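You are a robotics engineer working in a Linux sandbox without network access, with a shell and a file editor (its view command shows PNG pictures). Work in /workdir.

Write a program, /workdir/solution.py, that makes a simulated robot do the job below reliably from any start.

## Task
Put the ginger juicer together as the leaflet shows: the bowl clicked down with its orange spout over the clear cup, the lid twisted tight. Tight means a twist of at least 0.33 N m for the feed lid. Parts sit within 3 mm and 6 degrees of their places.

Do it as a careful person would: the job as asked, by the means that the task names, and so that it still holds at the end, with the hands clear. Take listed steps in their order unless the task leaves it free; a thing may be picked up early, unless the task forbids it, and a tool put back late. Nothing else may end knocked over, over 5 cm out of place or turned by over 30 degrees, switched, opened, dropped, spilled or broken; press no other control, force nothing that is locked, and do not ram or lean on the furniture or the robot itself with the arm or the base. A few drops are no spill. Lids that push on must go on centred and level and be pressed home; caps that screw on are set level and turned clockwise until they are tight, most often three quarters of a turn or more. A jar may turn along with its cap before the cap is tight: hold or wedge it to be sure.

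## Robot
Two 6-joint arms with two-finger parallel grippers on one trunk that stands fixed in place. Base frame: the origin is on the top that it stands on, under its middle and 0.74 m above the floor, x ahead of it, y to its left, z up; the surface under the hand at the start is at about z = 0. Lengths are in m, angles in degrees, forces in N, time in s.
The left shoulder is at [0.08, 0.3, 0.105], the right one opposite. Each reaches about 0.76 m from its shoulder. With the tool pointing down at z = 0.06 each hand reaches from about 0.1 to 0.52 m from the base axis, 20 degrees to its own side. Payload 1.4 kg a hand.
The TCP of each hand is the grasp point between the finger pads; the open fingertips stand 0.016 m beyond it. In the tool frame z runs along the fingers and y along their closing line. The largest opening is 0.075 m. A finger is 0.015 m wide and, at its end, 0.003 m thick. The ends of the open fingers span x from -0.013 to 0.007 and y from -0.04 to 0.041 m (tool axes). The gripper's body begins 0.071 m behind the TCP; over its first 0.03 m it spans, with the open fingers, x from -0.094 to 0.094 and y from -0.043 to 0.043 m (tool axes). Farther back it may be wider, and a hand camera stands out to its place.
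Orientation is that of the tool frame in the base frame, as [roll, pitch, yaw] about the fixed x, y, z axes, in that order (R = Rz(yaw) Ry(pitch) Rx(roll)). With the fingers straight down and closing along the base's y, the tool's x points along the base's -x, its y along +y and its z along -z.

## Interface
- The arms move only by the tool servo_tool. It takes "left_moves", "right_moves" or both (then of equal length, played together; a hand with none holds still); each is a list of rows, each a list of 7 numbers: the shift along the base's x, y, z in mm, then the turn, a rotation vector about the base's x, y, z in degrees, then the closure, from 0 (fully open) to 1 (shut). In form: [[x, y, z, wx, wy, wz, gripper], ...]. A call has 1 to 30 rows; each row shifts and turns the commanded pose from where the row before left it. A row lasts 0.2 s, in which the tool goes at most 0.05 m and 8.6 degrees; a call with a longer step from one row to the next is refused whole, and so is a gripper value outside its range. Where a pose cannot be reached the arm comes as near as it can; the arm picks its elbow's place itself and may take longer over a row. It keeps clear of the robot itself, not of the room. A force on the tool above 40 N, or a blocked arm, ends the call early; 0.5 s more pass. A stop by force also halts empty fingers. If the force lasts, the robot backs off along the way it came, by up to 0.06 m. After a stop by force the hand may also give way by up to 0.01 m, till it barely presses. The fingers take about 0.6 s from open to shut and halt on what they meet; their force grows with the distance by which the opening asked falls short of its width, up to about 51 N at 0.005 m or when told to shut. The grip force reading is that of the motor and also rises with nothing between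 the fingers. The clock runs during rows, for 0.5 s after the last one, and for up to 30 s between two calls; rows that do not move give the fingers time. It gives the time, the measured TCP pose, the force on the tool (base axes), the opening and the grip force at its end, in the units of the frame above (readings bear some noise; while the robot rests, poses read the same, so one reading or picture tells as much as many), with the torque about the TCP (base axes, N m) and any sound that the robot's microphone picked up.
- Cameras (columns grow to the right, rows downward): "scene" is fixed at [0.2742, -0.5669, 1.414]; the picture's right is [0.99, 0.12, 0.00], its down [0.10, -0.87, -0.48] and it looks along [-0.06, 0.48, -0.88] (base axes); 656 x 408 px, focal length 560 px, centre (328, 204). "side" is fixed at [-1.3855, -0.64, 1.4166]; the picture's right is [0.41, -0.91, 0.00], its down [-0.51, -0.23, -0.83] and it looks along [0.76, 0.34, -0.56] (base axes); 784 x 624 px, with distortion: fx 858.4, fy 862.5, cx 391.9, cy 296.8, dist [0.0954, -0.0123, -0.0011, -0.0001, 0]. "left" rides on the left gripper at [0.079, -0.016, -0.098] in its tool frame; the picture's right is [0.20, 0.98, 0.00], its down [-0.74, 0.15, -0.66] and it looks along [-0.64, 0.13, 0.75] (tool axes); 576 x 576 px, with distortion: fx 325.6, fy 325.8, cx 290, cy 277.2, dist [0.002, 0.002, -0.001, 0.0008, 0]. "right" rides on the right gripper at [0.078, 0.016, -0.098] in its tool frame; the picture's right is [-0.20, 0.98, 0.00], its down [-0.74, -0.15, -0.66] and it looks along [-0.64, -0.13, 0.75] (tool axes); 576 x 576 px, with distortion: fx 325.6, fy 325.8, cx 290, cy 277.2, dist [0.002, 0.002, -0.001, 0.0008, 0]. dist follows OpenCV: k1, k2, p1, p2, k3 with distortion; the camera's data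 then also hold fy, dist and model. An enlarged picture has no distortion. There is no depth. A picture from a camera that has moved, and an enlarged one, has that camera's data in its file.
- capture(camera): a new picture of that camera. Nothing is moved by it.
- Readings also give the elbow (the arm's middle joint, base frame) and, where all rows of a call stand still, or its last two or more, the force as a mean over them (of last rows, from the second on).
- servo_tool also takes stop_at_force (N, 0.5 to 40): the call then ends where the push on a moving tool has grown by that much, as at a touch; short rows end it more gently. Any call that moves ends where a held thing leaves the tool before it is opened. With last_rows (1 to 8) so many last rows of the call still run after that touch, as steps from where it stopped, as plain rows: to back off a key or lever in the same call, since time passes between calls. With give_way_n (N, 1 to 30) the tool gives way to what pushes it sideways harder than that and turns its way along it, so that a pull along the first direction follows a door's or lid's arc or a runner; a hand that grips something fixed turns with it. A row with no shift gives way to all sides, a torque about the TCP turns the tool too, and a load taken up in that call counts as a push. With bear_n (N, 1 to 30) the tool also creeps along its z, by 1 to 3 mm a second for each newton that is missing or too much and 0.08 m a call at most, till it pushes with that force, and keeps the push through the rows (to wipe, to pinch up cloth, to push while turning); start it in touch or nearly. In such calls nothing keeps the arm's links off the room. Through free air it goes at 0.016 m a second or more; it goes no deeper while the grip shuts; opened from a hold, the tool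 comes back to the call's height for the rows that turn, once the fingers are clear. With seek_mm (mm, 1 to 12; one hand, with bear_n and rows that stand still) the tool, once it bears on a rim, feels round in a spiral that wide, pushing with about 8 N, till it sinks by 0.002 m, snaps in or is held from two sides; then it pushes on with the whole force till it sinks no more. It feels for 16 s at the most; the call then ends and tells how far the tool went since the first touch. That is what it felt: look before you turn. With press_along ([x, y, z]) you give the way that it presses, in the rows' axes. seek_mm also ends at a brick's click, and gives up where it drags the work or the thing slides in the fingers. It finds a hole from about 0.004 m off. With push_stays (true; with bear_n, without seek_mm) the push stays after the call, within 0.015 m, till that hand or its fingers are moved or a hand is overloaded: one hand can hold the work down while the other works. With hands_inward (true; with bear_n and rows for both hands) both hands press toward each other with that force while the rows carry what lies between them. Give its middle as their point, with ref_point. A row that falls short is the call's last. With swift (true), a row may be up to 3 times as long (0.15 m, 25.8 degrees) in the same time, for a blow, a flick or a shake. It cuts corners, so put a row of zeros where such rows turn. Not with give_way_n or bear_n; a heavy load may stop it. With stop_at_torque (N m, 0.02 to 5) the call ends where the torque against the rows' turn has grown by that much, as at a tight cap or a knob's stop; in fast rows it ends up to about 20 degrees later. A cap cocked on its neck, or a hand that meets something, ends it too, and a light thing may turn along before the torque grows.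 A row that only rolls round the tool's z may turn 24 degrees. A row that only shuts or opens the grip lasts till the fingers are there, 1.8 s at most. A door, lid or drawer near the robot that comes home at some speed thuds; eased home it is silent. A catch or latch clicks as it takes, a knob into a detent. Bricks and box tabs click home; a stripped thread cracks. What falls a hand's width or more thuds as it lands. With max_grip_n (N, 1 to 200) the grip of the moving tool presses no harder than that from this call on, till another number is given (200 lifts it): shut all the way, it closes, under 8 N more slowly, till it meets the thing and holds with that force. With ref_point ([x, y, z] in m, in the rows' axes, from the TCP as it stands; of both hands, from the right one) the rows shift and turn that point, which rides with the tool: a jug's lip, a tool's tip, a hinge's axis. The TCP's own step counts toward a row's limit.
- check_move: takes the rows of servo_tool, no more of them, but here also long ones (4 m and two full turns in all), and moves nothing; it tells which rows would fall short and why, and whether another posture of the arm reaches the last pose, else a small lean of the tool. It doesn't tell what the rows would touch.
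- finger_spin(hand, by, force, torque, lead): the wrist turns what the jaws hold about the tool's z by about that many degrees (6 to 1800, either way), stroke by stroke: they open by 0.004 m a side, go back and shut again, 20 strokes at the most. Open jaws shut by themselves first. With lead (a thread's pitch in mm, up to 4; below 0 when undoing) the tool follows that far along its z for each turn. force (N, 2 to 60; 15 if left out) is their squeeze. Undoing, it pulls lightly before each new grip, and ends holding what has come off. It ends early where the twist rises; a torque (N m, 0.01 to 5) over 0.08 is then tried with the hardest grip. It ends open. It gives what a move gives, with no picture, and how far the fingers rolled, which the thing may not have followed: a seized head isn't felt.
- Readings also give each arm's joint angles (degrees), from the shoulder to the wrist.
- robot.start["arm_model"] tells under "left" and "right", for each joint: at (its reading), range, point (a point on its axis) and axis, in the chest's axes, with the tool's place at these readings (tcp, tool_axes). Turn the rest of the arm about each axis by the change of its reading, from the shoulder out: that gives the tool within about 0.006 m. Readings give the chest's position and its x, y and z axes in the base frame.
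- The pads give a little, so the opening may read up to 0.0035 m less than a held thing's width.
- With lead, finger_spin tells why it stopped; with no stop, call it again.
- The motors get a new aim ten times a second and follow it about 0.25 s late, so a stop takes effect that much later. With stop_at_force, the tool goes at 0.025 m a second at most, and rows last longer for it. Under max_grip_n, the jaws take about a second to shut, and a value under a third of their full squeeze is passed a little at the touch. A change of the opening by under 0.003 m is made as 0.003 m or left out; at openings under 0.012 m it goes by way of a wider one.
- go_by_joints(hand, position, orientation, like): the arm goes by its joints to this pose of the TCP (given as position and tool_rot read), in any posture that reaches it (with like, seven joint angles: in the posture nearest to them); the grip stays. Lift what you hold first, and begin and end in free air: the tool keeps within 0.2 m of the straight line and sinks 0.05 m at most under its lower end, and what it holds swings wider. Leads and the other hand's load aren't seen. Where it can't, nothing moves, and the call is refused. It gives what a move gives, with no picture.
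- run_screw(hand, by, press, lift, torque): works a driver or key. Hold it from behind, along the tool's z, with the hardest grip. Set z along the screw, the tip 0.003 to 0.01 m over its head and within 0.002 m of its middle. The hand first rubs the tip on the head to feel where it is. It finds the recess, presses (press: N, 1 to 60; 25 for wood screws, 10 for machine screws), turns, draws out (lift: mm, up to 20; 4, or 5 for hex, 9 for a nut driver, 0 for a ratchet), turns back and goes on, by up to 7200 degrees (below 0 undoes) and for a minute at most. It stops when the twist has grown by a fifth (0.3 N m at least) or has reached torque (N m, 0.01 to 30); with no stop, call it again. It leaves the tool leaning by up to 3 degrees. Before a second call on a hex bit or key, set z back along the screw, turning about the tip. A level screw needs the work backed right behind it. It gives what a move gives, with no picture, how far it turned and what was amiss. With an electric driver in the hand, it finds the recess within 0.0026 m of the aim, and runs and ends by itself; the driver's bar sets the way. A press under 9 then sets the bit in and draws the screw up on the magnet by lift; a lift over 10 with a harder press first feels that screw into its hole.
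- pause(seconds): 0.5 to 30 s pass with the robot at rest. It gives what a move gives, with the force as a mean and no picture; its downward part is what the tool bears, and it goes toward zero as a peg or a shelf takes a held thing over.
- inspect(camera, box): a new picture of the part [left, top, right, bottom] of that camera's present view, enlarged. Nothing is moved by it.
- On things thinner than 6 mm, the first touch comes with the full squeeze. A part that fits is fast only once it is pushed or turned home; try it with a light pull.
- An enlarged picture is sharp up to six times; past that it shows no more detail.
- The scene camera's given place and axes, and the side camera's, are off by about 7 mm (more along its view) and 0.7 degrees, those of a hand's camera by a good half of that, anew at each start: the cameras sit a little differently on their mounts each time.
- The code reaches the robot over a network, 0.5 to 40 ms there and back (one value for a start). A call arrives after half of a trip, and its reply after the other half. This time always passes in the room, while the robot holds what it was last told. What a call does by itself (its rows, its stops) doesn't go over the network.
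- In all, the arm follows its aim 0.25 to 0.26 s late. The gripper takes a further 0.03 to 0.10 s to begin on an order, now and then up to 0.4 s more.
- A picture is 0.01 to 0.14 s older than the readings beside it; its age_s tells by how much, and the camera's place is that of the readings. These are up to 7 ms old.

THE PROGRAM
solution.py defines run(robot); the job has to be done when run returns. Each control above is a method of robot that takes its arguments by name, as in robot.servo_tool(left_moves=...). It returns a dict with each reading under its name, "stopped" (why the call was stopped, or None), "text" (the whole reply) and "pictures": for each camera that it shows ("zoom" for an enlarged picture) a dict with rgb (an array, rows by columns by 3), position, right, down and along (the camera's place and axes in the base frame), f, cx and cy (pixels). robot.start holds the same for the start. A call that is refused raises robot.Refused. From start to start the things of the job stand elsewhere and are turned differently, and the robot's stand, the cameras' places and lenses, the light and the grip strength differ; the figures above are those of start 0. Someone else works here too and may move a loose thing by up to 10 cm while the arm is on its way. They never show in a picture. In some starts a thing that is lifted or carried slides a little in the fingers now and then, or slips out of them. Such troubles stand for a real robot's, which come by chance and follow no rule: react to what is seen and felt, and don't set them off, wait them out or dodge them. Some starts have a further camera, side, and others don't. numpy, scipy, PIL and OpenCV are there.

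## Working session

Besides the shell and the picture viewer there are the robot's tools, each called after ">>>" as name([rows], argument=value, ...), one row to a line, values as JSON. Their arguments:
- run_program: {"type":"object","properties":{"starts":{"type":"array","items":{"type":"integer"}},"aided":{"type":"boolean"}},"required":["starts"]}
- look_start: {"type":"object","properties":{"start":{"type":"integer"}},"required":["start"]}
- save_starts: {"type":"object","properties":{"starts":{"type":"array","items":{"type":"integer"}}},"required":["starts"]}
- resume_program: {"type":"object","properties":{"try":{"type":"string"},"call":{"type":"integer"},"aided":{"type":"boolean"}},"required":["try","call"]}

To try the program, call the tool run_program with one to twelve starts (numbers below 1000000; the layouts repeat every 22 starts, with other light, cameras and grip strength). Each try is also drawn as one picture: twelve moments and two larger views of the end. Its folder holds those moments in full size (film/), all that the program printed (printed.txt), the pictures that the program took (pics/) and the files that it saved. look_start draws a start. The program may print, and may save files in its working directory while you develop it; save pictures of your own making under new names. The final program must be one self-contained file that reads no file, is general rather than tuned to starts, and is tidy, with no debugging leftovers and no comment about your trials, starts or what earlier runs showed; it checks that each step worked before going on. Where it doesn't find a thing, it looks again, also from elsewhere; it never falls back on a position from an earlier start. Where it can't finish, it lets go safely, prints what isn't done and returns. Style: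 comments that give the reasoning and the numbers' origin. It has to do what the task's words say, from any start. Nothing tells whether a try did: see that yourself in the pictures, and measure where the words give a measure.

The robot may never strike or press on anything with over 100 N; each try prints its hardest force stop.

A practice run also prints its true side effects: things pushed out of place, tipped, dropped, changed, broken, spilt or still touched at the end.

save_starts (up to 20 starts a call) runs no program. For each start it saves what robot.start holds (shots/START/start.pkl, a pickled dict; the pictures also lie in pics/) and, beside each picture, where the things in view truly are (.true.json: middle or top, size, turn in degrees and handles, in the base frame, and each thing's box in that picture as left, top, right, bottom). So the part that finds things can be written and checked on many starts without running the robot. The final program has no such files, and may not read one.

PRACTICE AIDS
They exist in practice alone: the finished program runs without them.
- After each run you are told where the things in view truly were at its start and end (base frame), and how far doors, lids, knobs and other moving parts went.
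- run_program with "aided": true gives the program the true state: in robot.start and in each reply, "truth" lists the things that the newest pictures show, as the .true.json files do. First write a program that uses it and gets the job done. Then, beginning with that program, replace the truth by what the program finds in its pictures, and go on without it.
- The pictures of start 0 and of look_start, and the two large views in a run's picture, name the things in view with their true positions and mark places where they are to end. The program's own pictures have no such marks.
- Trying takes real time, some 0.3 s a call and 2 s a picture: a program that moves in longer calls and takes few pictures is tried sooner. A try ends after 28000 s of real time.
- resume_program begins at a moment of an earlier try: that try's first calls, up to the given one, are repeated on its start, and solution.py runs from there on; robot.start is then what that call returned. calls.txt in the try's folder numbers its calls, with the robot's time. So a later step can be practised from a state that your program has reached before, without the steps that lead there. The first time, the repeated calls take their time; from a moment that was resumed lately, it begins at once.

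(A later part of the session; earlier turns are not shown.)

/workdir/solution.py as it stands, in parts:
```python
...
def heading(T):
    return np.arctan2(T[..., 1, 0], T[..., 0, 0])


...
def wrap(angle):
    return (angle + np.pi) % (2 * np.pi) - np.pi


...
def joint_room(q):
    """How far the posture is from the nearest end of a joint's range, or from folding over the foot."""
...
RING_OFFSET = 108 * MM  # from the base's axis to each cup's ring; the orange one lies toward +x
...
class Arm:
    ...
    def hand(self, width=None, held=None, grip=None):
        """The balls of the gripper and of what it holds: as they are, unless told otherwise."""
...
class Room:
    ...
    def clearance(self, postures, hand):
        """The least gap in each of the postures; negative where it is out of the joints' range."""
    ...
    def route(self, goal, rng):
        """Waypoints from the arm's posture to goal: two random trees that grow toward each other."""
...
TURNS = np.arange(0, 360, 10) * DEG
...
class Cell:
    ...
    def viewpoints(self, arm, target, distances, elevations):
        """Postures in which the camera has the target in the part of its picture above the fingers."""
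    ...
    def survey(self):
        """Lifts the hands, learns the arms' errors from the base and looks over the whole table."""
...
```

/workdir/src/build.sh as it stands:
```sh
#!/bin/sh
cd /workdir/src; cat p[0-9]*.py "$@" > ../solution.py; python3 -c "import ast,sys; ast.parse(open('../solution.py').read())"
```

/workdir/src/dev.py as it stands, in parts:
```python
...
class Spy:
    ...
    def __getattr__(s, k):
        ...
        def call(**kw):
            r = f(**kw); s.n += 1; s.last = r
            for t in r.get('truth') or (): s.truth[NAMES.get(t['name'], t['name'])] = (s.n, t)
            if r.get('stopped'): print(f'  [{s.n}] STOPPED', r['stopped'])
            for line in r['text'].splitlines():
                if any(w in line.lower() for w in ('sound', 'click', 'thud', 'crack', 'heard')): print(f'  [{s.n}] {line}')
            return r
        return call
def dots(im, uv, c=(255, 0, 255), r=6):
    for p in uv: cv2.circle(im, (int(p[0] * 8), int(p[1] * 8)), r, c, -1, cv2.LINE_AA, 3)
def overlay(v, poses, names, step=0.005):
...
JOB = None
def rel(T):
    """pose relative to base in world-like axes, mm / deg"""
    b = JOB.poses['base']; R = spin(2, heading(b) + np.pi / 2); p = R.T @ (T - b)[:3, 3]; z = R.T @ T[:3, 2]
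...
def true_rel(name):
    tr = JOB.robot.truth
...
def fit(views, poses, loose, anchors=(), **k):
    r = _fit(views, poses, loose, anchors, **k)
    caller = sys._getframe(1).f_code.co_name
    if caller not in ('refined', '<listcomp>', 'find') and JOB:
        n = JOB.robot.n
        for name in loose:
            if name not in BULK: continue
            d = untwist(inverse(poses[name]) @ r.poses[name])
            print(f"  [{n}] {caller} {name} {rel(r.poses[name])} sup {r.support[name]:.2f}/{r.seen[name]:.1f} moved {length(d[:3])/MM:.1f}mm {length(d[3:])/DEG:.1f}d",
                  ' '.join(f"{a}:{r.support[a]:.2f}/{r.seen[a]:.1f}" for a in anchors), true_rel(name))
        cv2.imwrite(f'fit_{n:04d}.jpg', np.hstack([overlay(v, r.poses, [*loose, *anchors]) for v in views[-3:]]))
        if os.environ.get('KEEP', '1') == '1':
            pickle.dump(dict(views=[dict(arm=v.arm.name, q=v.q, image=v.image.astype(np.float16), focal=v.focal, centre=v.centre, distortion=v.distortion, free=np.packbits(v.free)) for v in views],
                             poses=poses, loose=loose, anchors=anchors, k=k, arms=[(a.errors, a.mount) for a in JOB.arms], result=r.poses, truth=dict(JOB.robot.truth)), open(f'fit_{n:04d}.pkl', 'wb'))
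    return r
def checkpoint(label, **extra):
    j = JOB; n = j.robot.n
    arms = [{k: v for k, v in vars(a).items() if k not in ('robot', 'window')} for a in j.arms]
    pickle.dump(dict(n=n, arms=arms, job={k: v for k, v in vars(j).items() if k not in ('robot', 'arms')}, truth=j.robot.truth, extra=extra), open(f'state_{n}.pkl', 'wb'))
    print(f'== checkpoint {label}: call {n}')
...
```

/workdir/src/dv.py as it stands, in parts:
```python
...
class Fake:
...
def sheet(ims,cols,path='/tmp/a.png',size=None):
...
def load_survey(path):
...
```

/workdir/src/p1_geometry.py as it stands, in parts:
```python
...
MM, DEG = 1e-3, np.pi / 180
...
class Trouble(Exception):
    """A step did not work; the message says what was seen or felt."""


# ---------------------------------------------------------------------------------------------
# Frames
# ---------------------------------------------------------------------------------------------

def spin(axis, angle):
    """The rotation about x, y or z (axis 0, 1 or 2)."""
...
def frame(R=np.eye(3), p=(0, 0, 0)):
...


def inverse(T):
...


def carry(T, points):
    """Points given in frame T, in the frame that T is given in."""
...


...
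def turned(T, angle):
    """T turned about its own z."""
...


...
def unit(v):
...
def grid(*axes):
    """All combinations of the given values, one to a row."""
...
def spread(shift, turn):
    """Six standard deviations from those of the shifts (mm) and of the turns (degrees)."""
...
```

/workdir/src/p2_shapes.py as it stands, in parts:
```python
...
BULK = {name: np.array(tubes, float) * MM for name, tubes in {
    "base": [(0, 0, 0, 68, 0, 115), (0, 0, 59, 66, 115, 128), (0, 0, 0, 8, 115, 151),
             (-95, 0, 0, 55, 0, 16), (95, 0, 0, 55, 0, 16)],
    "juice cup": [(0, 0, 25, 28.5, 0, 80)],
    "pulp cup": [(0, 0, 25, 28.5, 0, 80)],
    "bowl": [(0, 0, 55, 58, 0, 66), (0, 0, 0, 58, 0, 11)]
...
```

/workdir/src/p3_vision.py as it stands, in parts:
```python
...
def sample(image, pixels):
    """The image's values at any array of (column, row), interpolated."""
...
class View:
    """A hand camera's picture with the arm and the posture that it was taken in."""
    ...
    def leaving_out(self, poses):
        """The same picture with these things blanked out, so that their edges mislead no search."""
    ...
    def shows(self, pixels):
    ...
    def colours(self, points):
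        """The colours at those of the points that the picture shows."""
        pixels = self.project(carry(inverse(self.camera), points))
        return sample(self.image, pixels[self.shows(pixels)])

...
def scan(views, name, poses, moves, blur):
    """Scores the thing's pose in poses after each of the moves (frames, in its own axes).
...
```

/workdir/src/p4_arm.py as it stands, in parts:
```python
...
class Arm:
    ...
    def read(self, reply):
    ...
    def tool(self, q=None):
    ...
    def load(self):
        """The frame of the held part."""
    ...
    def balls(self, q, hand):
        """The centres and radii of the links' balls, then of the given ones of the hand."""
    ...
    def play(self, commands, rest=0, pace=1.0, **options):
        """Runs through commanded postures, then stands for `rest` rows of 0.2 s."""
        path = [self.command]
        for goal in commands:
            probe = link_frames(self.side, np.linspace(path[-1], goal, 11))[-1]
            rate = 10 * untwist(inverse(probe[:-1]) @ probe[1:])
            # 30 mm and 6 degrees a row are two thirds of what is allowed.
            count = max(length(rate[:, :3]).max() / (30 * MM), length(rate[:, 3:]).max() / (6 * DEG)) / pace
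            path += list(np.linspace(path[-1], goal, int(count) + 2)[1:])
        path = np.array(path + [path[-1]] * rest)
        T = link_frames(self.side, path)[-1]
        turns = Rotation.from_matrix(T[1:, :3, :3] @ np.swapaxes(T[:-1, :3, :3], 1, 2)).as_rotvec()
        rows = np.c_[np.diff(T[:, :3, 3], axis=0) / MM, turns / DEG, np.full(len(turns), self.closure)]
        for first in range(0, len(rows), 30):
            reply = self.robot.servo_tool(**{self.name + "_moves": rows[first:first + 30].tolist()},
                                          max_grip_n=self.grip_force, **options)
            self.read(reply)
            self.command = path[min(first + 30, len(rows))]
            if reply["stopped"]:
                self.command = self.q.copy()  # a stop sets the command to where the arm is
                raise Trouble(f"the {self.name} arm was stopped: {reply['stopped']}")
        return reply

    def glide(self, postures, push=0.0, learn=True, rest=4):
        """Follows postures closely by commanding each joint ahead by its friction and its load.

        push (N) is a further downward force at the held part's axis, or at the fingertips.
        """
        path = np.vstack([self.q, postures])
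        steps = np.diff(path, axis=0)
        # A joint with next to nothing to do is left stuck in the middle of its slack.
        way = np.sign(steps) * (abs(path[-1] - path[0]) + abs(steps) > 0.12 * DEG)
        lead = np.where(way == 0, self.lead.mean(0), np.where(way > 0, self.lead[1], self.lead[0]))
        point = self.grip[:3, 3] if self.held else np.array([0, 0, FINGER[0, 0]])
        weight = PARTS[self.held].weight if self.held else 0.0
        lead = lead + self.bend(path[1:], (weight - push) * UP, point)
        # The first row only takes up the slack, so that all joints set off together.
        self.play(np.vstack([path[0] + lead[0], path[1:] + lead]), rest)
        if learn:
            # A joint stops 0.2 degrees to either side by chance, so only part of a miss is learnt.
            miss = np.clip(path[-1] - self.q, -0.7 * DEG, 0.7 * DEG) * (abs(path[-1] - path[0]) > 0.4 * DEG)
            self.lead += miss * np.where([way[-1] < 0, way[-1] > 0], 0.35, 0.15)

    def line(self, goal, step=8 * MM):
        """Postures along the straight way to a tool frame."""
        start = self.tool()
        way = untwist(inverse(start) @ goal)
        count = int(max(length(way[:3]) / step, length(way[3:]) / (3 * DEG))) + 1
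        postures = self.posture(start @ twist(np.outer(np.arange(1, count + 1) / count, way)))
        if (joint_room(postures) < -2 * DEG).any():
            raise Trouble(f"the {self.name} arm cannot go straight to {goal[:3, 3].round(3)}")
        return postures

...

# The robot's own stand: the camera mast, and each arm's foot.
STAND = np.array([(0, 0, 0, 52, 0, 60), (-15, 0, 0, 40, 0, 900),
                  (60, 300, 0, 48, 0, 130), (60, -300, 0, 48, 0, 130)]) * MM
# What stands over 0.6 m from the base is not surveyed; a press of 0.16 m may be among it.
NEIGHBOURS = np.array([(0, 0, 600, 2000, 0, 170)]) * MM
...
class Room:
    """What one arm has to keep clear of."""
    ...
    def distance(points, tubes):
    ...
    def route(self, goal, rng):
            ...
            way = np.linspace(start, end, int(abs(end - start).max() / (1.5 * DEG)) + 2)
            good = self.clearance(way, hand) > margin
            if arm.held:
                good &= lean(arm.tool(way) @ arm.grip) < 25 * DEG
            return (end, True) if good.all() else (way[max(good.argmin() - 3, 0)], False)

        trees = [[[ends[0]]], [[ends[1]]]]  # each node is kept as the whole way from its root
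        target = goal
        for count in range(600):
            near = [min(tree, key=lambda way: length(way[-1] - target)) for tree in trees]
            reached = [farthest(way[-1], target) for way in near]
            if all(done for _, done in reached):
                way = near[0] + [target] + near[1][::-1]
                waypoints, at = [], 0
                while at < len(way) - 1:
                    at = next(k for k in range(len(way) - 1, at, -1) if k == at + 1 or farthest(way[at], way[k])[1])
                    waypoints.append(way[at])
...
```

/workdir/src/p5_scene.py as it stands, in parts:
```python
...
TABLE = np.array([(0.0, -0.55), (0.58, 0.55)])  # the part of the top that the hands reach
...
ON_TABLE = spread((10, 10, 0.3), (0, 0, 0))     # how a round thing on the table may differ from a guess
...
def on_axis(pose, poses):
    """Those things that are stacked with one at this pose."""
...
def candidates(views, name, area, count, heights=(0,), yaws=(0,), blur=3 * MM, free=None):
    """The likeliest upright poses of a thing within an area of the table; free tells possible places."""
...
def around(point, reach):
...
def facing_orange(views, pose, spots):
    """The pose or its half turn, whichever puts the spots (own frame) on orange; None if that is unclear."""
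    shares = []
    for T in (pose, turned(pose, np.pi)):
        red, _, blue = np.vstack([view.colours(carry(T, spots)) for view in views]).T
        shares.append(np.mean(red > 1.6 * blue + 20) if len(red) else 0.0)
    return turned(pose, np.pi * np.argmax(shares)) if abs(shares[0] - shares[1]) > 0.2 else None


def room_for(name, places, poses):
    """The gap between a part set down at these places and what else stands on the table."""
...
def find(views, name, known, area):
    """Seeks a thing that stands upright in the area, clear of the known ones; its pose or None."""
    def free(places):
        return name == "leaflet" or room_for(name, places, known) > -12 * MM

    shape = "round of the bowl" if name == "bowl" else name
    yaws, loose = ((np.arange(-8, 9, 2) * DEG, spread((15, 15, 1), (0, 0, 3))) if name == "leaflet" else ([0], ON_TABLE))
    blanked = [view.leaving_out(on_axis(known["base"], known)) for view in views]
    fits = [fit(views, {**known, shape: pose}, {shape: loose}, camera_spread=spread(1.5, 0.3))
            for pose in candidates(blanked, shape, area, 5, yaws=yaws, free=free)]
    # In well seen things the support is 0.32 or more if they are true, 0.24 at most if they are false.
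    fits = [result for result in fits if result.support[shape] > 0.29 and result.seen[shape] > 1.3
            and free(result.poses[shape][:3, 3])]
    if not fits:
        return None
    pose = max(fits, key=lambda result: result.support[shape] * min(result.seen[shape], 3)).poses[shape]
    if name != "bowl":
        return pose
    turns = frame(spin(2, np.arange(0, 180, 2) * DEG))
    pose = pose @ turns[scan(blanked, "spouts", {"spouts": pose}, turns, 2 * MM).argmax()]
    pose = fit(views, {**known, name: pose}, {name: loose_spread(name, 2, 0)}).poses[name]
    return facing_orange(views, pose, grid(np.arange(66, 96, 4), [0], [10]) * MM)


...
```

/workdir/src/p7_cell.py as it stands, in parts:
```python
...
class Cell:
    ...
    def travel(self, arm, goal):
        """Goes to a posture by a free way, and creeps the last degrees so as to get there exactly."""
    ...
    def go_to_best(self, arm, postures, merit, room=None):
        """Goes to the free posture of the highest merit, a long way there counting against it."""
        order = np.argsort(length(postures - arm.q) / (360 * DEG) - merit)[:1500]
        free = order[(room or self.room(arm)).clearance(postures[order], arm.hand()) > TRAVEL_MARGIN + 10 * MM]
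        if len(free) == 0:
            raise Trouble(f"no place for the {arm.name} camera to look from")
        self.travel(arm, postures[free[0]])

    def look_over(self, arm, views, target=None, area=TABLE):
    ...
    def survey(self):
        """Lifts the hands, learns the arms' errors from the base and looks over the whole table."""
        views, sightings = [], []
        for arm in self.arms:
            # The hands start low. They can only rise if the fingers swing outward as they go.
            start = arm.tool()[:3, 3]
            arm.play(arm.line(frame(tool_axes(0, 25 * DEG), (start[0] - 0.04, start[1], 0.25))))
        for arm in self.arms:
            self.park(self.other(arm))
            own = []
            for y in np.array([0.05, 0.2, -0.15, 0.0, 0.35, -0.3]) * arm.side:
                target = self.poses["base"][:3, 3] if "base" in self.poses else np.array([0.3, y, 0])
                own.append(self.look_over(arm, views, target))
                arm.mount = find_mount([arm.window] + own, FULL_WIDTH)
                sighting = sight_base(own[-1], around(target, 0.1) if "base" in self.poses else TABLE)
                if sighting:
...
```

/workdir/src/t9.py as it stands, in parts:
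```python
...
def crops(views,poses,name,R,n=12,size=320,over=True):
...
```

View /workdir/runs/013_start25/film.png

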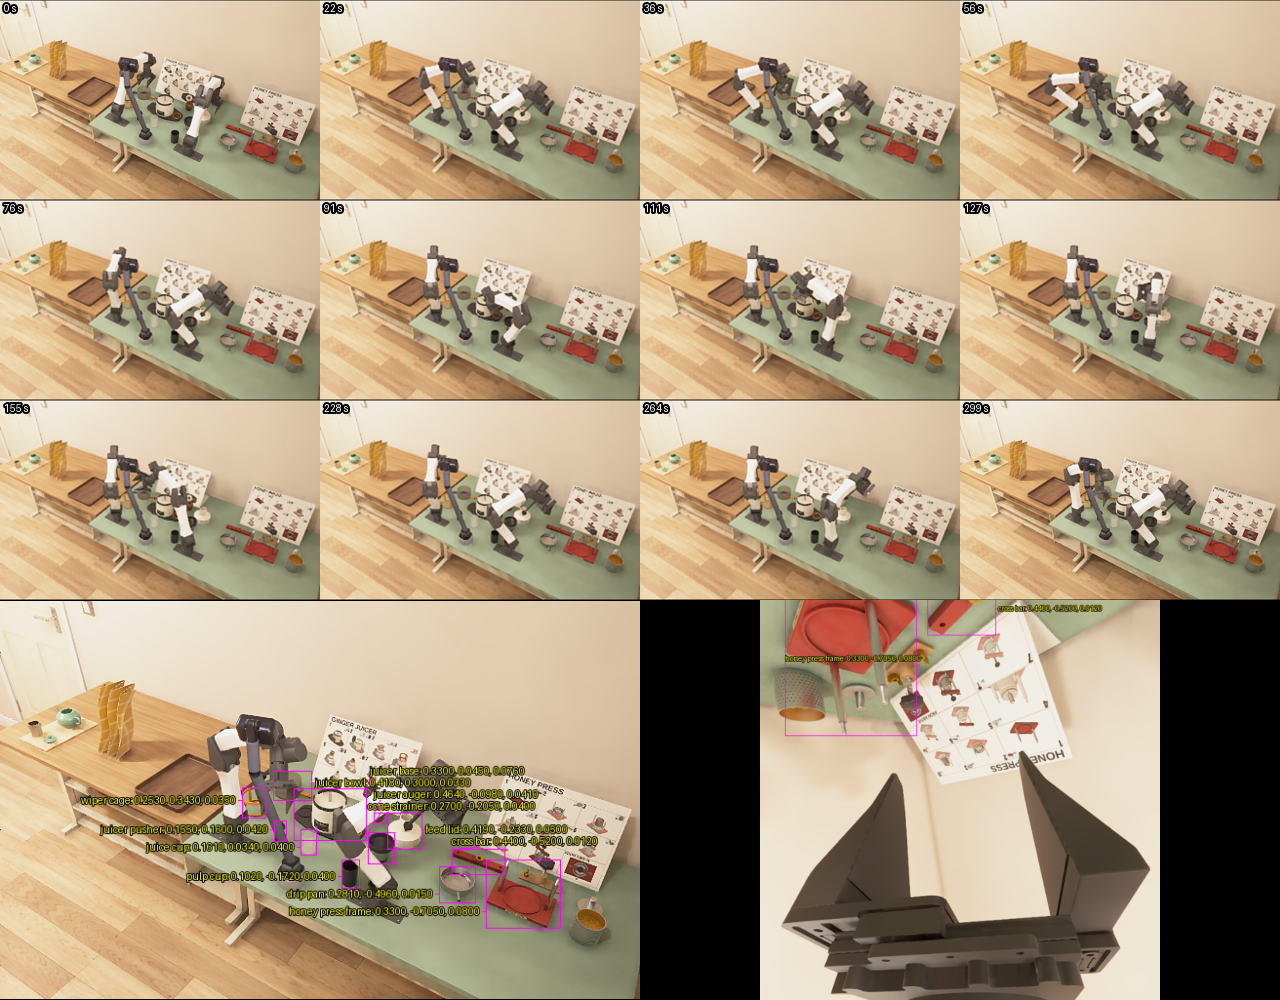

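```bash
cd /workdir/src; python3 - <<'E'
s=open('dev.py').read()
s=s.replace("""            r = f(**kw); s.n += 1; s.last = r
""","""            r = f(**kw); s.n += 1; s.last = r
            with open('log.txt', 'a') as o:
                o.write(f"--- {s.n} {k} " + ' '.join(f"{a}={len(b) if a.endswith('moves') else b}" for a, b in kw.items()) + ' by ' + '<'.join(sys._getframe(i).f_code.co_name for i in range(1, 5)) + '\\n')
                if k not in ('capture', 'inspect'):
                    o.write('\\n'.join(l for l in r['text'].splitlines() if not l.startswith(('chest', 'left_elbow', 'right_elbow', 'truth'))) + '\\n')
""")
s=s.replace("def checkpoint(","""_find = find
def pack(v): return dict(arm=v.arm.name, q=v.q, image=v.image.astype(np.float16), focal=v.focal, centre=v.centre, distortion=v.distortion, free=np.packbits(v.free))
def find(views, name, known, area):
    p = _find(views, name, known, area)
    if p is None or name == 'juice cup':
        pickle.dump(dict(views=[pack(v) for v in views], poses=known, name=name, area=area, arms=[(a.errors, a.mount) for a in JOB.arms], truth=dict(JOB.robot.truth)), open(f'find_{JOB.robot.n:04d}.pkl', 'wb'))
    print(f'  [{JOB.robot.n}] find {name} in {len(views)} views:', 'NONE' if p is None else rel(p), true_rel(name))
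    return p
_play = Arm.play
def play(self, commands, *a, **k):
    with open('log.txt', 'a') as o: o.write(f"=== play {self.name} from {self.command / DEG} via {len(commands)}: " + ' '.join(str(np.round(c / DEG, 1)) for c in list(commands)[-4:]) + '\\n')
    return _play(self, commands, *a, **k)
Arm.play = play
def checkpoint(""")
s=s.replace("[dict(arm=v.arm.name, q=v.q, image=v.image.astype(np.float16), focal=v.focal, centre=v.centre, distortion=v.distortion, free=np.packbits(v.free)) for v in views],\n","[pack(v) for v in views],\n")
open('dev.py','w').write(s)
s=open('dv.py').read()
s+='''
def unpack(path):
    D=pickle.load(open(path,'rb')); st=pickle.load(open('/workdir/shots/0/start.pkl','rb')); cell=Cell(Fake(st)); views=[]
    for a,(e,m) in zip(cell.arms,D['arms']): a.errors,a.mount=e,m
    for d in D['views']:
        v=View.__new__(View); v.__dict__.update(d); v.arm=cell.arms[d['arm']=='right']; v.image=d['image'].astype(np.float32)
        v.free=np.unpackbits(d['free'])[:v.image[...,0].size].reshape(v.image.shape[:2]); v.fields={}; views.append(v)
    D['views']=views; D['cell']=cell
    return D
def true_poses(D):
    """truth in the calibrated frame"""
    T={n:frame(spin(2,t['yaw']*DEG),[*t['centre'][:2],t['foot_top_z'][0]]) for n,(k,t) in D['truth'].items() if n in BULK}
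    A=D['poses']['base']@inverse(T['base']); return {n:A@x for n,x in T.items()}
'''
open('dv.py','w').write(s)
E
./build.sh dev.py x1.py
```

```text
(no output)
```

>>> run_program(starts=[25], aided=true)

```text
start 25: the program crashed; ended at 211 s after 78 calls; force stops 0; side effects: none; picture: runs/014_start25/film.png
truly, at the start (base frame, m): pulp cup middle [0.102, -0.172, 0.04], turned -23.0 degrees; juice cup middle [0.161, 0.034, 0.04], turned -139.0 degrees; wiper cage middle [0.253, 0.343, 0.035], turned 155.0 degrees; cone strainer middle [0.27, -0.205, 0.04], turned -90.0 degrees; juicer auger middle [0.464, -0.098, 0.041], turned -85.0 degrees; juicer pusher middle [0.155, 0.16, 0.042], turned -96.0 degrees; juicer bowl middle [0.418, 0.3, 0.033], turned -82.0 degrees; feed lid middle [0.419, -0.233, 0.05], turned -67.0 degrees; drip pan middle [0.281, -0.496, 0.015], turned -65.0 degrees; cross bar middle [0.44, -0.52, 0.012], turned -87.0 degrees; juicer base middle [0.33, 0.045, 0.076], turned -90.0 degrees; juicer leaflet middle [0.619, 0.045, 0.133], turned -90.0 degrees; honey press frame middle [0.33, -0.705, 0.08], turned -90.0 degrees
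truly, at the end (base frame, m): pulp cup middle [0.102, -0.172, 0.04], turned -23.0 degrees; juice cup middle [0.161, 0.034, 0.04], turned -139.0 degrees; wiper cage middle [0.253, 0.343, 0.035], turned 155.0 degrees; cone strainer middle [0.27, -0.205, 0.04], turned -90.0 degrees; juicer auger middle [0.464, -0.098, 0.041], turned -85.0 degrees; juicer pusher middle [0.155, 0.16, 0.042], turned -96.0 degrees; juicer bowl middle [0.418, 0.3, 0.033], turned -82.0 degrees; feed lid middle [0.419, -0.233, 0.05], turned -67.0 degrees; juicer base middle [0.33, 0.045, 0.076], turned -90.0 degrees; drip pan middle [0.281, -0.496, 0.015], turned -65.0 degrees; cross bar middle [0.44, -0.52, 0.012], turned -87.0 degrees; honey press frame middle [0.33, -0.705, 0.08], turned -90.0 degrees; juicer leaflet middle [0.619, 0.045, 0.133], turned -90.0 degrees
  [69] find leaflet in 20 views: (198.5,-0.4,1.4) lean(0.0,-0.0) yaw 90.3 
  [69] find lid in 20 views: (88.8,-277.1,0.1) lean(0.0,0.0) yaw 89.4 | true[69] (89,-278,0..100) tilt 0 yaw 23
  [69] find cage in 20 views: (-76.9,296.8,-0.0) lean(-0.0,-0.0) yaw 89.4 | true[69] (-77,298,0..70) tilt 0 yaw -115
  [69] find strainer in 20 views: (-59.9,-251.0,-0.0) lean(-0.0,0.0) yaw 89.4 | true[69] (-60,-250,0..80) tilt 0 yaw 0
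  [69] find pulp cup in 20 views: (-229.3,-218.9,-0.0) lean(0.0,0.0) yaw 89.4 | true[69] (-228,-217,0..80) tilt 0 yaw 67
  [69] find bowl in 20 views: NONE | true[69] (88,255,0..66) tilt 0 yaw 8
Traceback (most recent call last):
  File "solution.py", line 1447, in run
    job.survey()
    ~~~~~~~~~~^^
  File "solution.py", line 1257, in survey
    self.seek(name, views, LEAFLET_AREA if name == "leaflet" else TABLE)
    ~~~~~~~~~^^^^^^^^^^^^^^^^^^^^^^^^^^^^^^^^^^^^^^^^^^^^^^^^^^^^^^^^^^^
  File "solution.py", line 1270, in seek
    self.look_over(arm, views, area=area)
    ~~~~~~~~~~~~~~^^^^^^^^^^^^^^^^^^^^^^^
  File "solution.py", line 1200, in look_over
    self.go_to_best(arm, postures, gain / max(gain.max(initial=0), 1) + novelty / (50 * DEG))
    ~~~~~~~~~~~~~~~^^^^^^^^^^^^^^^^^^^^^^^^^^^^^^^^^^^^^^^^^^^^^^^^^^^^^^^^^^^^^^^^^^^^^^^^^^
  File "solution.py", line 1186, in go_to_best
    self.travel(arm, postures[free[0]])
    ~~~~~~~~~~~^^^^^^^^^^^^^^^^^^^^^^^^
  File "solution.py", line 1136, in travel
    waypoints = np.vstack([arm.q, self.room(arm).route(goal, self.rng)])
                                  ~~~~~~~~~~~~~~~~~~~~^^^^^^^^^^^^^^^^
  File "solution.py", line 893, in route
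    raise Trouble(f"no free way for the {arm.name} arm")
<run_path>.Trouble: no free way for the left arm
```

```bash
cd /workdir/src; tail -n 48 ../runs/014_start25/log.txt | cut -c1-260; cat > t13.py <<'E'
from dv import *
from t9 import crops
D=unpack(sys.argv[1]); TR=true_poses(D); views=D['views']; known=D['poses']; name=D['name']; shape='round of the bowl' if name=='bowl' else name
blanked=[v.leaving_out(on_axis(known['base'],known)) for v in views]
for c in candidates(blanked,shape,D['area'],5,free=lambda p:room_for(name,p,known)>-.012)+[TR[name]]:
    r=fit(views,{**known,shape:c},{shape:ON_TABLE},camera_spread=spread(1.5,.3)); print((c-TR[name])[:2,3]/MM,(r.poses[shape]-TR[name])[:2,3]/MM,r.support[shape],r.seen[shape])
if name=='bowl':
    for T in (TR[name],turned(TR[name],np.pi)):
        c=np.vstack([v.colours(carry(T,grid(np.arange(66,96,4),[0],[10])*MM)) for v in views]); print(len(c),np.mean(c[:,0]>1.6*c[:,2]+20))
sheet(crops(views,{**known,name:TR[name]},name,.12,12),4)
E
python3 t13.py ../runs/014_start25/find_0069.pkl
```

```text
left_finger_force: 0.1
left_joint angles: [47.7, 22.7, 0.0, 55.3, 75.8, 103.9, -4.0]
right_position: [0.2496, -0.4398, 0.3019]
right_tool_rot: [177.8, 50.9, 141.2]
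right_wrist_force: [-1.4, 0.0, -4.3]
right_moment: [0.12, 0.05, 0.01]
right_width: 0.0751
right_finger_force: 0.1
right_joint angles: [-37.3, -31.9, 0.0, 96.8, 64.2, 89.0, 1.0]
left joints allow a turn about the tool's z of: [110.0, -130.0]
--- 76 servo_tool left_moves=12 max_grip_n=200 by call<play<play<travel
time: 209.1
left_position: [0.2279, -0.1521, 0.2217]
left_tool_rot: [151.9, 9.9, 53.9]
left_wrist_force: [-2.2, 10.8, -7.5]
left_moment: [0.0, -0.03, 0.07]
left_width: 0.0751
left_finger_force: 0.0
left_joint angles: [77.4, 36.0, 0.0, 39.2, 77.2, 101.4, -49.0]
right_position: [0.2497, -0.4398, 0.3022]
right_tool_rot: [177.8, 50.9, 141.2]
right_wrist_force: [-1.4, 0.5, -4.4]
right_moment: [0.1, 0.06, -0.01]
right_width: 0.0751
right_finger_force: 0.1
right_joint angles: [-37.3, -31.9, 0.0, 96.7, 64.2, 89.0, 1.0]
left joints allow a turn about the tool's z of: [60.0, -30.0]
=== play left from [ 77.52  37.58  36.88  77.76 101.04 -50.48] via 2: [ 77.7  36.7  38.3  78.1 100.7 -49.5] [ 79.2  38.9  35.3  78.7 100.3 -53. ]
--- 77 servo_tool left_moves=6 max_grip_n=200 by call<play<play<glide
time: 210.8
left_position: [0.2158, -0.1618, 0.2208]
left_tool_rot: [151.6, 8.9, 49.4]
left_wrist_force: [-2.3, 11.8, -6.6]
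left_mean force: [-1.54, 11.65, -7.45]
left_moment: [-0.08, -0.04, 0.1]
left_width: 0.0751
left_finger_force: 0.0
left_joint angles: [79.1, 36.9, 0.0, 38.0, 77.3, 101.0, -52.0]
right_position: [0.2498, -0.4399, 0.3024]
right_tool_rot: [177.8, 51.0, 141.2]
right_wrist_force: [-1.4, 0.1, -4.4]
right_mean force: [-1.76, 0.58, -3.67]
right_moment: [0.12, 0.08, -0.01]
right_width: 0.0751
right_finger_force: 0.0
right_joint angles: [-37.3, -31.9, 0.0, 96.7, 64.2, 89.0, 0.9]
left joints allow a turn about the tool's z of: [60.0, -20.0]
--- 78 capture camera=left by call<picture<look_over<seek
[ 1.014 -0.699] [0.6   1.171] 0.4564894912152436 8.571247649426528
[-108.586 -791.099] [-108.315 -792.617] 0.1693328031815935 5.683462335958736
[-117.386 -771.899] [-115.812 -773.738] 0.1245368001300927 5.705419207553866
[-289.386  199.301] [-288.868  198.791] 0.08017457005889803 4.266209181404488
[-126.986 -805.499] [-125.928 -805.66 ] 0.13223596052978095 5.32710509375479
[0. 0.] [0.595 1.16 ] 0.4579319592015997 8.579919078160744
83 0.6867469879518072
58 0.22413793103448276
```

View /tmp/a.png

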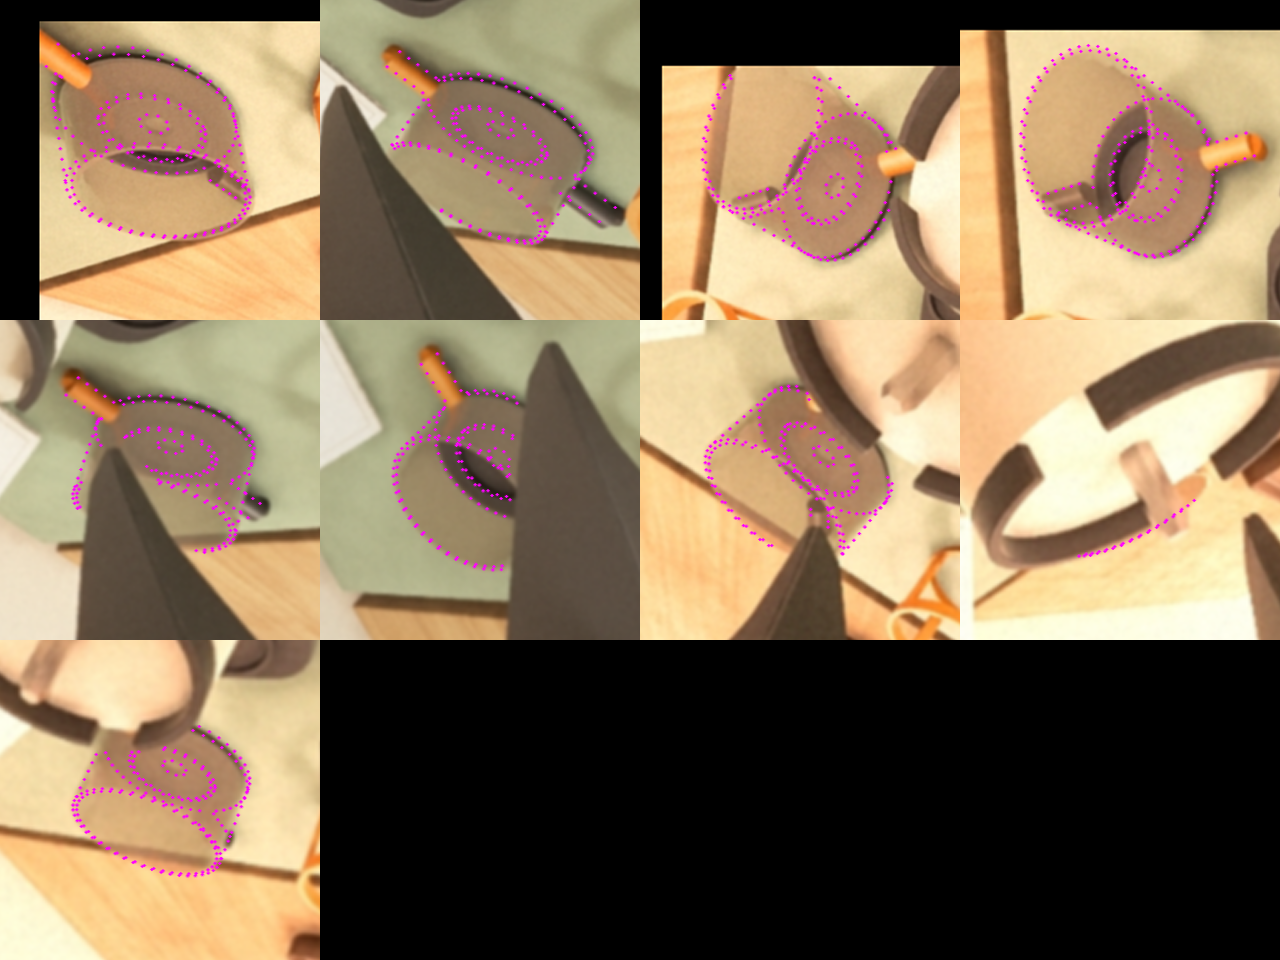

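```bash
cd /workdir/src; python3 - <<'E'
s=open('p5_scene.py').read()
s=s.replace('''    turns = frame(spin(2, np.arange(0, 180, 2) * DEG))
    pose = pose @ turns[scan(blanked, "spouts", {"spouts": pose}, turns, 2 * MM).argmax()]
''','''    pose = max(turned(pose, np.arange(0, 180, 3) * DEG),
               key=lambda T: scan(blanked, "spouts", {"spouts": T}, np.eye(4)[None], 2 * MM)[0])
''')
s=s.replace("np.mean(red > 1.6 * blue + 20)","np.mean(red > 1.5 * blue + 0.1)")
open('p5_scene.py','w').write(s)
s=open('p3_vision.py').read()
s=s.replace('''"""The colours at those of the points that the picture shows."""''','''"""The colours at those of the points that the picture shows, over its mean colour (against a cast)."""''')
s=s.replace("return sample(self.image, pixels[self.shows(pixels)])","return sample(self.image, pixels[self.shows(pixels)]) / self.image.mean((0, 1))")
open('p3_vision.py','w').write(s)
E
./build.sh; cat > t14.py <<'E'
from dv import *
import solution as S
_fo=S.facing_orange
def fo(views,pose,spots):
    print([round(np.mean((c:=np.vstack([v.colours(carry(T,spots)) for v in views]))[:,0]>1.5*c[:,2]+.1),2) for T in (pose,turned(pose,np.pi))],end=' '); return _fo(views,pose,spots)
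S.facing_orange=fo
D=unpack('../runs/014_start25/find_0069.pkl'); L=[(D['views'],true_poses(D))]
for p in ('012_start23','012_start29','009_start0','012_start35','012_start39','009_start5'):
    c,TR=load_survey(f'../runs/{p}/survey.pkl'); L.append((c.views,TR))
for views,TR in L:
    fo(views,TR['base'],np.array([RING_OFFSET, 0, 16 * MM]) + 30 * MM * spin(2, TURNS)[:, :, 0])
    p=find(views,'bowl',{'base':TR['base']},around(TR['bowl'][:3,3],.1)); print(None if p is None else wrap(heading(p)-heading(TR['bowl']))/DEG)
cell=D['cell']; cell.poses=D['poses']; a,b=cell.arms
a.q=np.array([79.1,36.9,38,77.3,101,-52])*DEG; b.q=np.array([-37.3,-31.9,96.7,64.2,89,.9])*DEG
room=cell.room(a); print(room.clearance(a.q[None],a.hand()),joint_room(a.q)/DEG)
for k in range(12):
    t=cell.rng.uniform(*TABLE); P=cell.viewpoints(a,np.r_[t,.04],(.3,.38,.46),(30,42,54,66,78)); P=P[cell.rng.permutation(len(P))[:200]]; P=P[room.clearance(P,a.hand())>.025]
    if not len(P): continue
    t0=time.time()
    try: w=len(room.route(P[0],cell.rng))
    except Trouble: w='FAIL'
    print(P[0]/DEG,w,round(time.time()-t0,1))
E
python3 t14.py
```

```text
[np.float64(0.65), np.float64(0.0)] [np.float64(0.0), np.float64(0.53)] -1.7277235614298059
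[np.float64(0.53), np.float64(0.0)] [np.float64(0.91), np.float64(0.0)] 0.04235921036764942
[np.float64(0.67), np.float64(0.0)] [np.float64(0.5), np.float64(0.0)] -0.6619363745094801
[np.float64(0.7), np.float64(0.0)] [np.float64(0.0), np.float64(0.41)] -1.0797528416572295
[np.float64(0.6), np.float64(0.0)] [np.float64(0.0), np.float64(0.86)] 0.12392150398273123
[np.float64(0.72), np.float64(0.0)] [np.float64(0.0), np.float64(0.82)] 2.2840028681119766
[np.float64(0.48), np.float64(0.0)] [np.float64(0.0), np.float64(0.51)] -1.1059877274332786
[0.049] 10.699999999999996
[ 20.763  -5.785 114.511  26.033  35.104 100.9  ] 1 0.0
[-23.917  -4.371  91.156  52.142  85.304 -75.349] 1 0.0
[55.978 -5.303 99.893 50.485 69.603 58.609] 1 0.0
[ 89.065 -23.348 109.122  78.615 120.655  16.881] 1 0.0
[79.523 18.705 61.708 49.205 93.667 30.494] 1 0.0
[71.598 20.782 42.5   74.768 92.229 52.926] 1 0.0
[34.283 40.066 69.343 10.186 37.039 87.198] 1 0.0
[58.984  9.62  91.181 21.669 60.428 99.32 ] 1 0.0
[ 73.413  -1.006  96.276  39.719  63.266 -75.038] 1 0.0
[73.404 20.486 49.199 70.342 61.518 79.466] 2 0.0
[-68.112 -29.907 125.332  77.156  49.729 102.485] 1 0.0
```

```bash
cd /workdir; cat > solution.py <<'E'
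def run(robot):
    print(robot.start['text'][:1500]); print(robot.start['stopped'], [k for k in robot.start])
E
```

```text
(no output)
```

>>> resume_program(try="013_start25", call=104, aided=true)

```text
start 25: the program ran to its end; ended at 295 s after 0 calls; force stops 0; side effects: none; picture: runs/015_start25/film.png
truly, at the start (base frame, m): pulp cup middle [0.102, -0.172, 0.04], turned -23.0 degrees; juice cup middle [0.161, 0.034, 0.04], turned -139.0 degrees; wiper cage middle [0.253, 0.343, 0.035], turned 155.0 degrees; cone strainer middle [0.27, -0.205, 0.04], turned -90.0 degrees; juicer auger middle [0.464, -0.098, 0.041], turned -85.0 degrees; juicer pusher middle [0.155, 0.16, 0.042], turned -96.0 degrees; juicer bowl middle [0.418, 0.3, 0.033], turned -82.0 degrees; feed lid middle [0.419, -0.233, 0.05], turned -67.0 degrees; drip pan middle [0.281, -0.496, 0.015], turned -65.0 degrees; cross bar middle [0.44, -0.52, 0.012], turned -87.0 degrees; juicer base middle [0.33, 0.045, 0.076], turned -90.0 degrees; juicer leaflet middle [0.619, 0.045, 0.133], turned -90.0 degrees; honey press frame middle [0.33, -0.705, 0.08], turned -90.0 degrees
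truly, at the end (base frame, m): pulp cup middle [0.102, -0.172, 0.04], turned -23.0 degrees; juice cup middle [0.161, 0.034, 0.04], turned -139.0 degrees; wiper cage middle [0.253, 0.343, 0.035], turned 155.0 degrees; cone strainer middle [0.27, -0.205, 0.04], turned -90.0 degrees; juicer auger middle [0.464, -0.098, 0.041], turned -85.0 degrees; juicer pusher middle [0.155, 0.16, 0.042], turned -96.0 degrees; juicer bowl middle [0.418, 0.3, 0.033], turned -82.0 degrees; feed lid middle [0.419, -0.233, 0.05], turned -67.0 degrees; drip pan middle [0.281, -0.496, 0.015], turned -65.0 degrees; cross bar middle [0.44, -0.52, 0.012], turned -87.0 degrees; honey press frame middle [0.33, -0.705, 0.08], turned -90.0 degrees
time: 294.6
left_position: [-0.0673, 0.0741, 0.3298]
left_tool_rot: [-164.2, 37.3, 65.7]
left_wrist_force: [-1.5, 4.5, -8.4]
left_moment: [-0.15, 0.13, 0.04]
left_width: 0.0751
left_finger_force: 0.0
left_joint angles: [107.8, -9.5, 0.0, 68.2, 85.6, 70.4, -5.4]
left_elbow: [0.0671, 0.3231, 0.3652]
left hand out of reach, approached as far as the arm can: row 8 (row 8: joint 4 at its end (1 is at the shoulder); short by 0.016 m and 6.0 degrees)
right_position: [0.2473, -0.4375, 0.3035]
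right_tool_rot: [178.2, 51.8, 141.2]
right_wrist_force: [1.0, 0.8, 2.9]
right_moment: [-0.02, -0.07, 0.01]
right_width: 0.0751
right_finger_force: 0.0
right_joint angles: [-36.5, -33.1, 0.0, 97.4, 63.9, 90.1, 1.4]
right_elbow: [-0.04, -0.2259, 0.326]
left joints allow a turn about the tool's z of: [120.0, -130.0]
chest position: [0.0001, -0.0, 0.105]
chest axes: [[1.0, 0.0, 0.0], [0.0, 1.0, 0.0], [0.0, 0.0, 1.0]]
None ['stopped', 'text', 'time', 'left_position', 'left_tool_rot', 'left_wrist_force', 'left_moment', 'left_width', 'left_finger_force', 'left_joint angles', 'left_elbow', 'left hand out of reach, approached as far as the arm can', 'right_position', 'right_tool_rot', 'right_wrist_force', 'right_moment', 'right_width', 'right_finger_force', 'right_joint angles', 'right_elbow', "left joints allow a turn about the tool's z of", 'chest position', 'chest axes', 'truth', 'pictures', 'arm_model']
```

>>> resume_program(try="013_start25", call=102, aided=true)

```text
start 25: the program ran to its end; ended at 292 s after 0 calls; force stops 0; side effects: none; picture: runs/016_start25/film.png
truly, at the start (base frame, m): pulp cup middle [0.102, -0.172, 0.04], turned -23.0 degrees; juice cup middle [0.161, 0.034, 0.04], turned -139.0 degrees; wiper cage middle [0.253, 0.343, 0.035], turned 155.0 degrees; cone strainer middle [0.27, -0.205, 0.04], turned -90.0 degrees; juicer auger middle [0.464, -0.098, 0.041], turned -85.0 degrees; juicer pusher middle [0.155, 0.16, 0.042], turned -96.0 degrees; juicer bowl middle [0.418, 0.3, 0.033], turned -82.0 degrees; feed lid middle [0.419, -0.233, 0.05], turned -67.0 degrees; drip pan middle [0.281, -0.496, 0.015], turned -65.0 degrees; cross bar middle [0.44, -0.52, 0.012], turned -87.0 degrees; juicer base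 middle [0.33, 0.045, 0.076], turned -90.0 degrees; juicer leaflet middle [0.619, 0.045, 0.133], turned -90.0 degrees; honey press frame middle [0.33, -0.705, 0.08], turned -90.0 degrees
truly, at the end (base frame, m): pulp cup middle [0.102, -0.172, 0.04], turned -23.0 degrees; juice cup middle [0.161, 0.034, 0.04], turned -139.0 degrees; wiper cage middle [0.253, 0.343, 0.035], turned 155.0 degrees; cone strainer middle [0.27, -0.205, 0.04], turned -90.0 degrees; juicer auger middle [0.464, -0.098, 0.041], turned -85.0 degrees; juicer pusher middle [0.155, 0.16, 0.042], turned -96.0 degrees; juicer bowl middle [0.418, 0.3, 0.033], turned -82.0 degrees; feed lid middle [0.419, -0.233, 0.05], turned -67.0 degrees; drip pan middle [0.281, -0.496, 0.015], turned -65.0 degrees; cross bar middle [0.44, -0.52, 0.012], turned -87.0 degrees; honey press frame middle [0.33, -0.705, 0.08], turned -90.0 degrees
time: 291.7
left_position: [-0.1666, 0.1028, 0.3796]
left_tool_rot: [-119.8, 48.9, 83.0]
left_wrist_force: [1.8, 3.0, -6.5]
left_moment: [0.2, -0.02, -0.02]
left_width: 0.0751
left_finger_force: 0.0
left_joint angles: [113.6, -20.0, 0.0, 87.5, 50.7, 43.5, 15.8]
left_elbow: [0.0881, 0.3641, 0.3532]
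left hand out of reach, approached as far as the arm can: row 28 (row 28: the arm would meet the robot's body; short by 0.02 m and 5.0 degrees)
right_position: [0.2474, -0.4375, 0.3037]
right_tool_rot: [178.2, 51.8, 141.2]
right_wrist_force: [1.1, 0.8, 3.0]
right_moment: [-0.02, -0.07, 0.01]
right_width: 0.0751
right_finger_force: 0.0
right_joint angles: [-36.5, -33.1, 0.0, 97.3, 63.9, 90.1, 1.5]
right_elbow: [-0.04, -0.2259, 0.326]
left joints allow a turn about the tool's z of: [140.0, 0.0]
chest position: [0.0001, -0.0, 0.105]
chest axes: [[1.0, 0.0, 0.0], [0.0, 1.0, 0.0], [0.0, 0.0, 1.0]]
None ['stopped', 'text', 'time', 'left_position', 'left_tool_rot', 'left_wrist_force', 'left_moment', 'left_width', 'left_finger_force', 'left_joint angles', 'left_elbow', 'left hand out of reach, approached as far as the arm can', 'right_position', 'right_tool_rot', 'right_wrist_force', 'right_moment', 'right_width', 'right_finger_force', 'right_joint angles', 'right_elbow', "left joints allow a turn about the tool's z of", 'chest position', 'chest axes', 'truth', 'pictures', 'arm_model']
```

```bash
cd /workdir/src; ./build.sh; cat > t15.py <<'E'
from dv import *
st=pickle.load(open('../shots/0/start.pkl','rb'))
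def ray(c,uv):
    p=st['pictures'][c]; d=np.array(p['along'])+(uv[0]-p['cx'])/p['f']*np.array(p['right'])+(uv[1]-p['cy'])/p['f']*np.array(p['down']); return np.array(p['position']),unit(d)
def tri(a,b):
    A=0;B=0
    for o,d in (ray('scene',a),ray('side',b)): M=np.eye(3)-np.outer(d,d); A=A+M; B=B+M@o
    return np.linalg.solve(A,B)
for a,b in (((258,255),(385,425)),((205,200),(365,320)),((140,138),(349,280)),((145,95),(350,208))): print(tri(a,b))
ims=[]
for c,box in (('scene',(90,40,330,290)),('side',(260,170,460,470))):
    im=st['pictures'][c]['rgb'][box[1]:box[3],box[0]:box[2],::-1]; ims.append(cv2.resize(im,None,fx=750/im.shape[0],fy=750/im.shape[0],interpolation=cv2.INTER_CUBIC))
cv2.imwrite('/tmp/a.png',np.hstack(ims))
a=Arm(Fake(st),'left'); q=np.array([113.6,-20,87.5,50.7,43.5,15.8])*DEG
c,r=a.balls(q,a.hand()); d=Room.distance(c,STAND[:2])-r; k=np.argsort(d)[:5]; print(c[k],r[k],d[k])
E
python3 t15.py
```

```text
[0.012 0.016 0.007]
[-0.064  0.008  0.356]
[-0.16   0.012  0.527]
[-0.115  0.023  0.655]
[[-0.09   0.047  0.446]
 [-0.089  0.016  0.437]
 [-0.019  0.118  0.467]
 [-0.043  0.111  0.459]
 [-0.07   0.103  0.449]] [0.017 0.    0.042 0.036 0.036] [0.032 0.036 0.036 0.039 0.041]
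```

View /tmp/a.png

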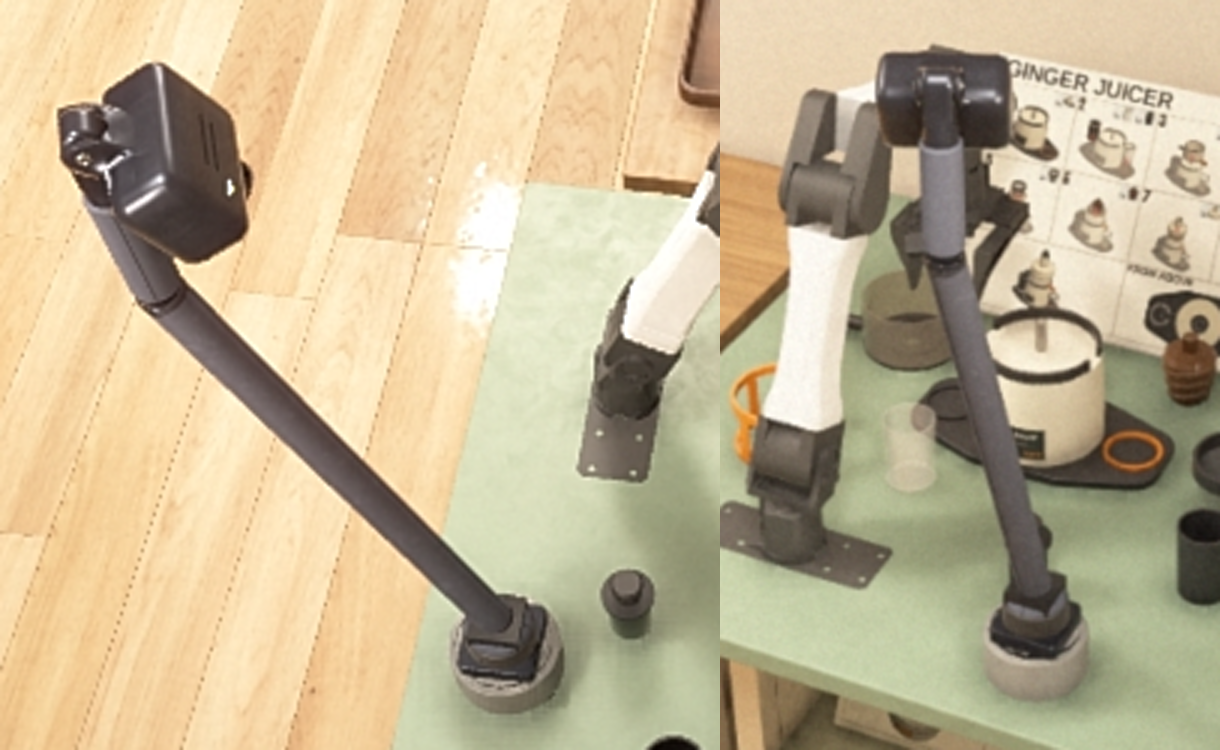

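```bash
cd /workdir/src; python3 - <<'E'
s=open('p4_arm.py').read()
old=s[s.index("# The robot's own stand"):s.index("# What stands over")]
s=s.replace(old,'''# The robot's own stand: each arm's foot, the camera mast, and all behind it, where the mast leans.
STAND = np.array([(60, 300, 0, 48, 0, 130), (60, -300, 0, 48, 0, 130), (0, 0, 0, 52, 0, 90),
                  (-20, 0, 0, 45, 0, 300), (-290, 0, 0, 260, 0, 900)]) * MM
''')
old=s[s.index("            self.read(reply)\n            self.command = path"):s.index("    def glide(")]
s=s.replace(old,'''            self.read(reply)
            self.command = path[min(first + 30, len(rows))]
            if reply["stopped"] or "out of reach" in reply["text"]:
                self.take_stock(reply)
                raise Trouble(f"the {self.name} arm was stopped: {reply['stopped'] or 'out of reach'}")
        return reply

    def take_stock(self, reply):
        """Rows count from the commanded pose, which no reading tells; this sets it to the present one."""
        self.command = self.q.copy()
        try:
            self.read(self.robot.go_by_joints(hand=self.name, position=reply[self.name + "_position"],
                                              orientation=reply[self.name + "_tool_rot"],
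                                              like=reply[self.name + "_joint angles"]))
        except self.robot.Refused:
            pass  # after a stop the command lies near the present pose anyway

''')
s=s.replace("for count in range(600):","for count in range(300):")
open('p4_arm.py','w').write(s)
s=open('p7_cell.py').read()
s=s.replace('''        if len(free) == 0:
            raise Trouble(f"no place for the {arm.name} camera to look from")
        self.travel(arm, postures[free[0]])
''','''        for k in free[:60:15]:
            try:
                return self.travel(arm, postures[k])
            except NoWay:
                pass
        raise NoWay(f"no place for the {arm.name} camera to look from")
''')
s=s.replace('''            start = arm.tool()[:3, 3]
''','''            start = arm.tool()[:3, 3]
            arm.take_stock(self.robot.start)
''')
open('p7_cell.py','w').write(s)
s=open('p4_arm.py').read()
s=s.replace('raise Trouble(f"no free way','raise NoWay(f"no free way').replace('raise Trouble(f"the {self.name} arm cannot go straight','raise NoWay(f"the {self.name} arm cannot go straight')
open('p4_arm.py','w').write(s)
s=open('p1_geometry.py').read()
s=s.replace('''what was seen or felt."""
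''','''what was seen or felt."""


class NoWay(Trouble):
    """A move was not begun, since no way for it was found."""
''')
open('p1_geometry.py','w').write(s)
s=open('dev.py').read()
s=s.replace("def checkpoint(","""_glide = Arm.glide
def glide(self, postures, *a, **k):
    _glide(self, postures, *a, **k)
    d = (self.tool() - self.tool(postures[-1]))[:3, 3] / MM
    with open('log.txt', 'a') as o: o.write(f"=== MISS {self.name} {self.held} {(self.q - postures[-1]) / DEG} mm {d} lead {self.lead.ravel() / DEG}\\n")
Arm.glide = glide
def checkpoint(""")
open('dev.py','w').write(s)
E
./build.sh dev.py x1.py
```

```text
(no output)
```

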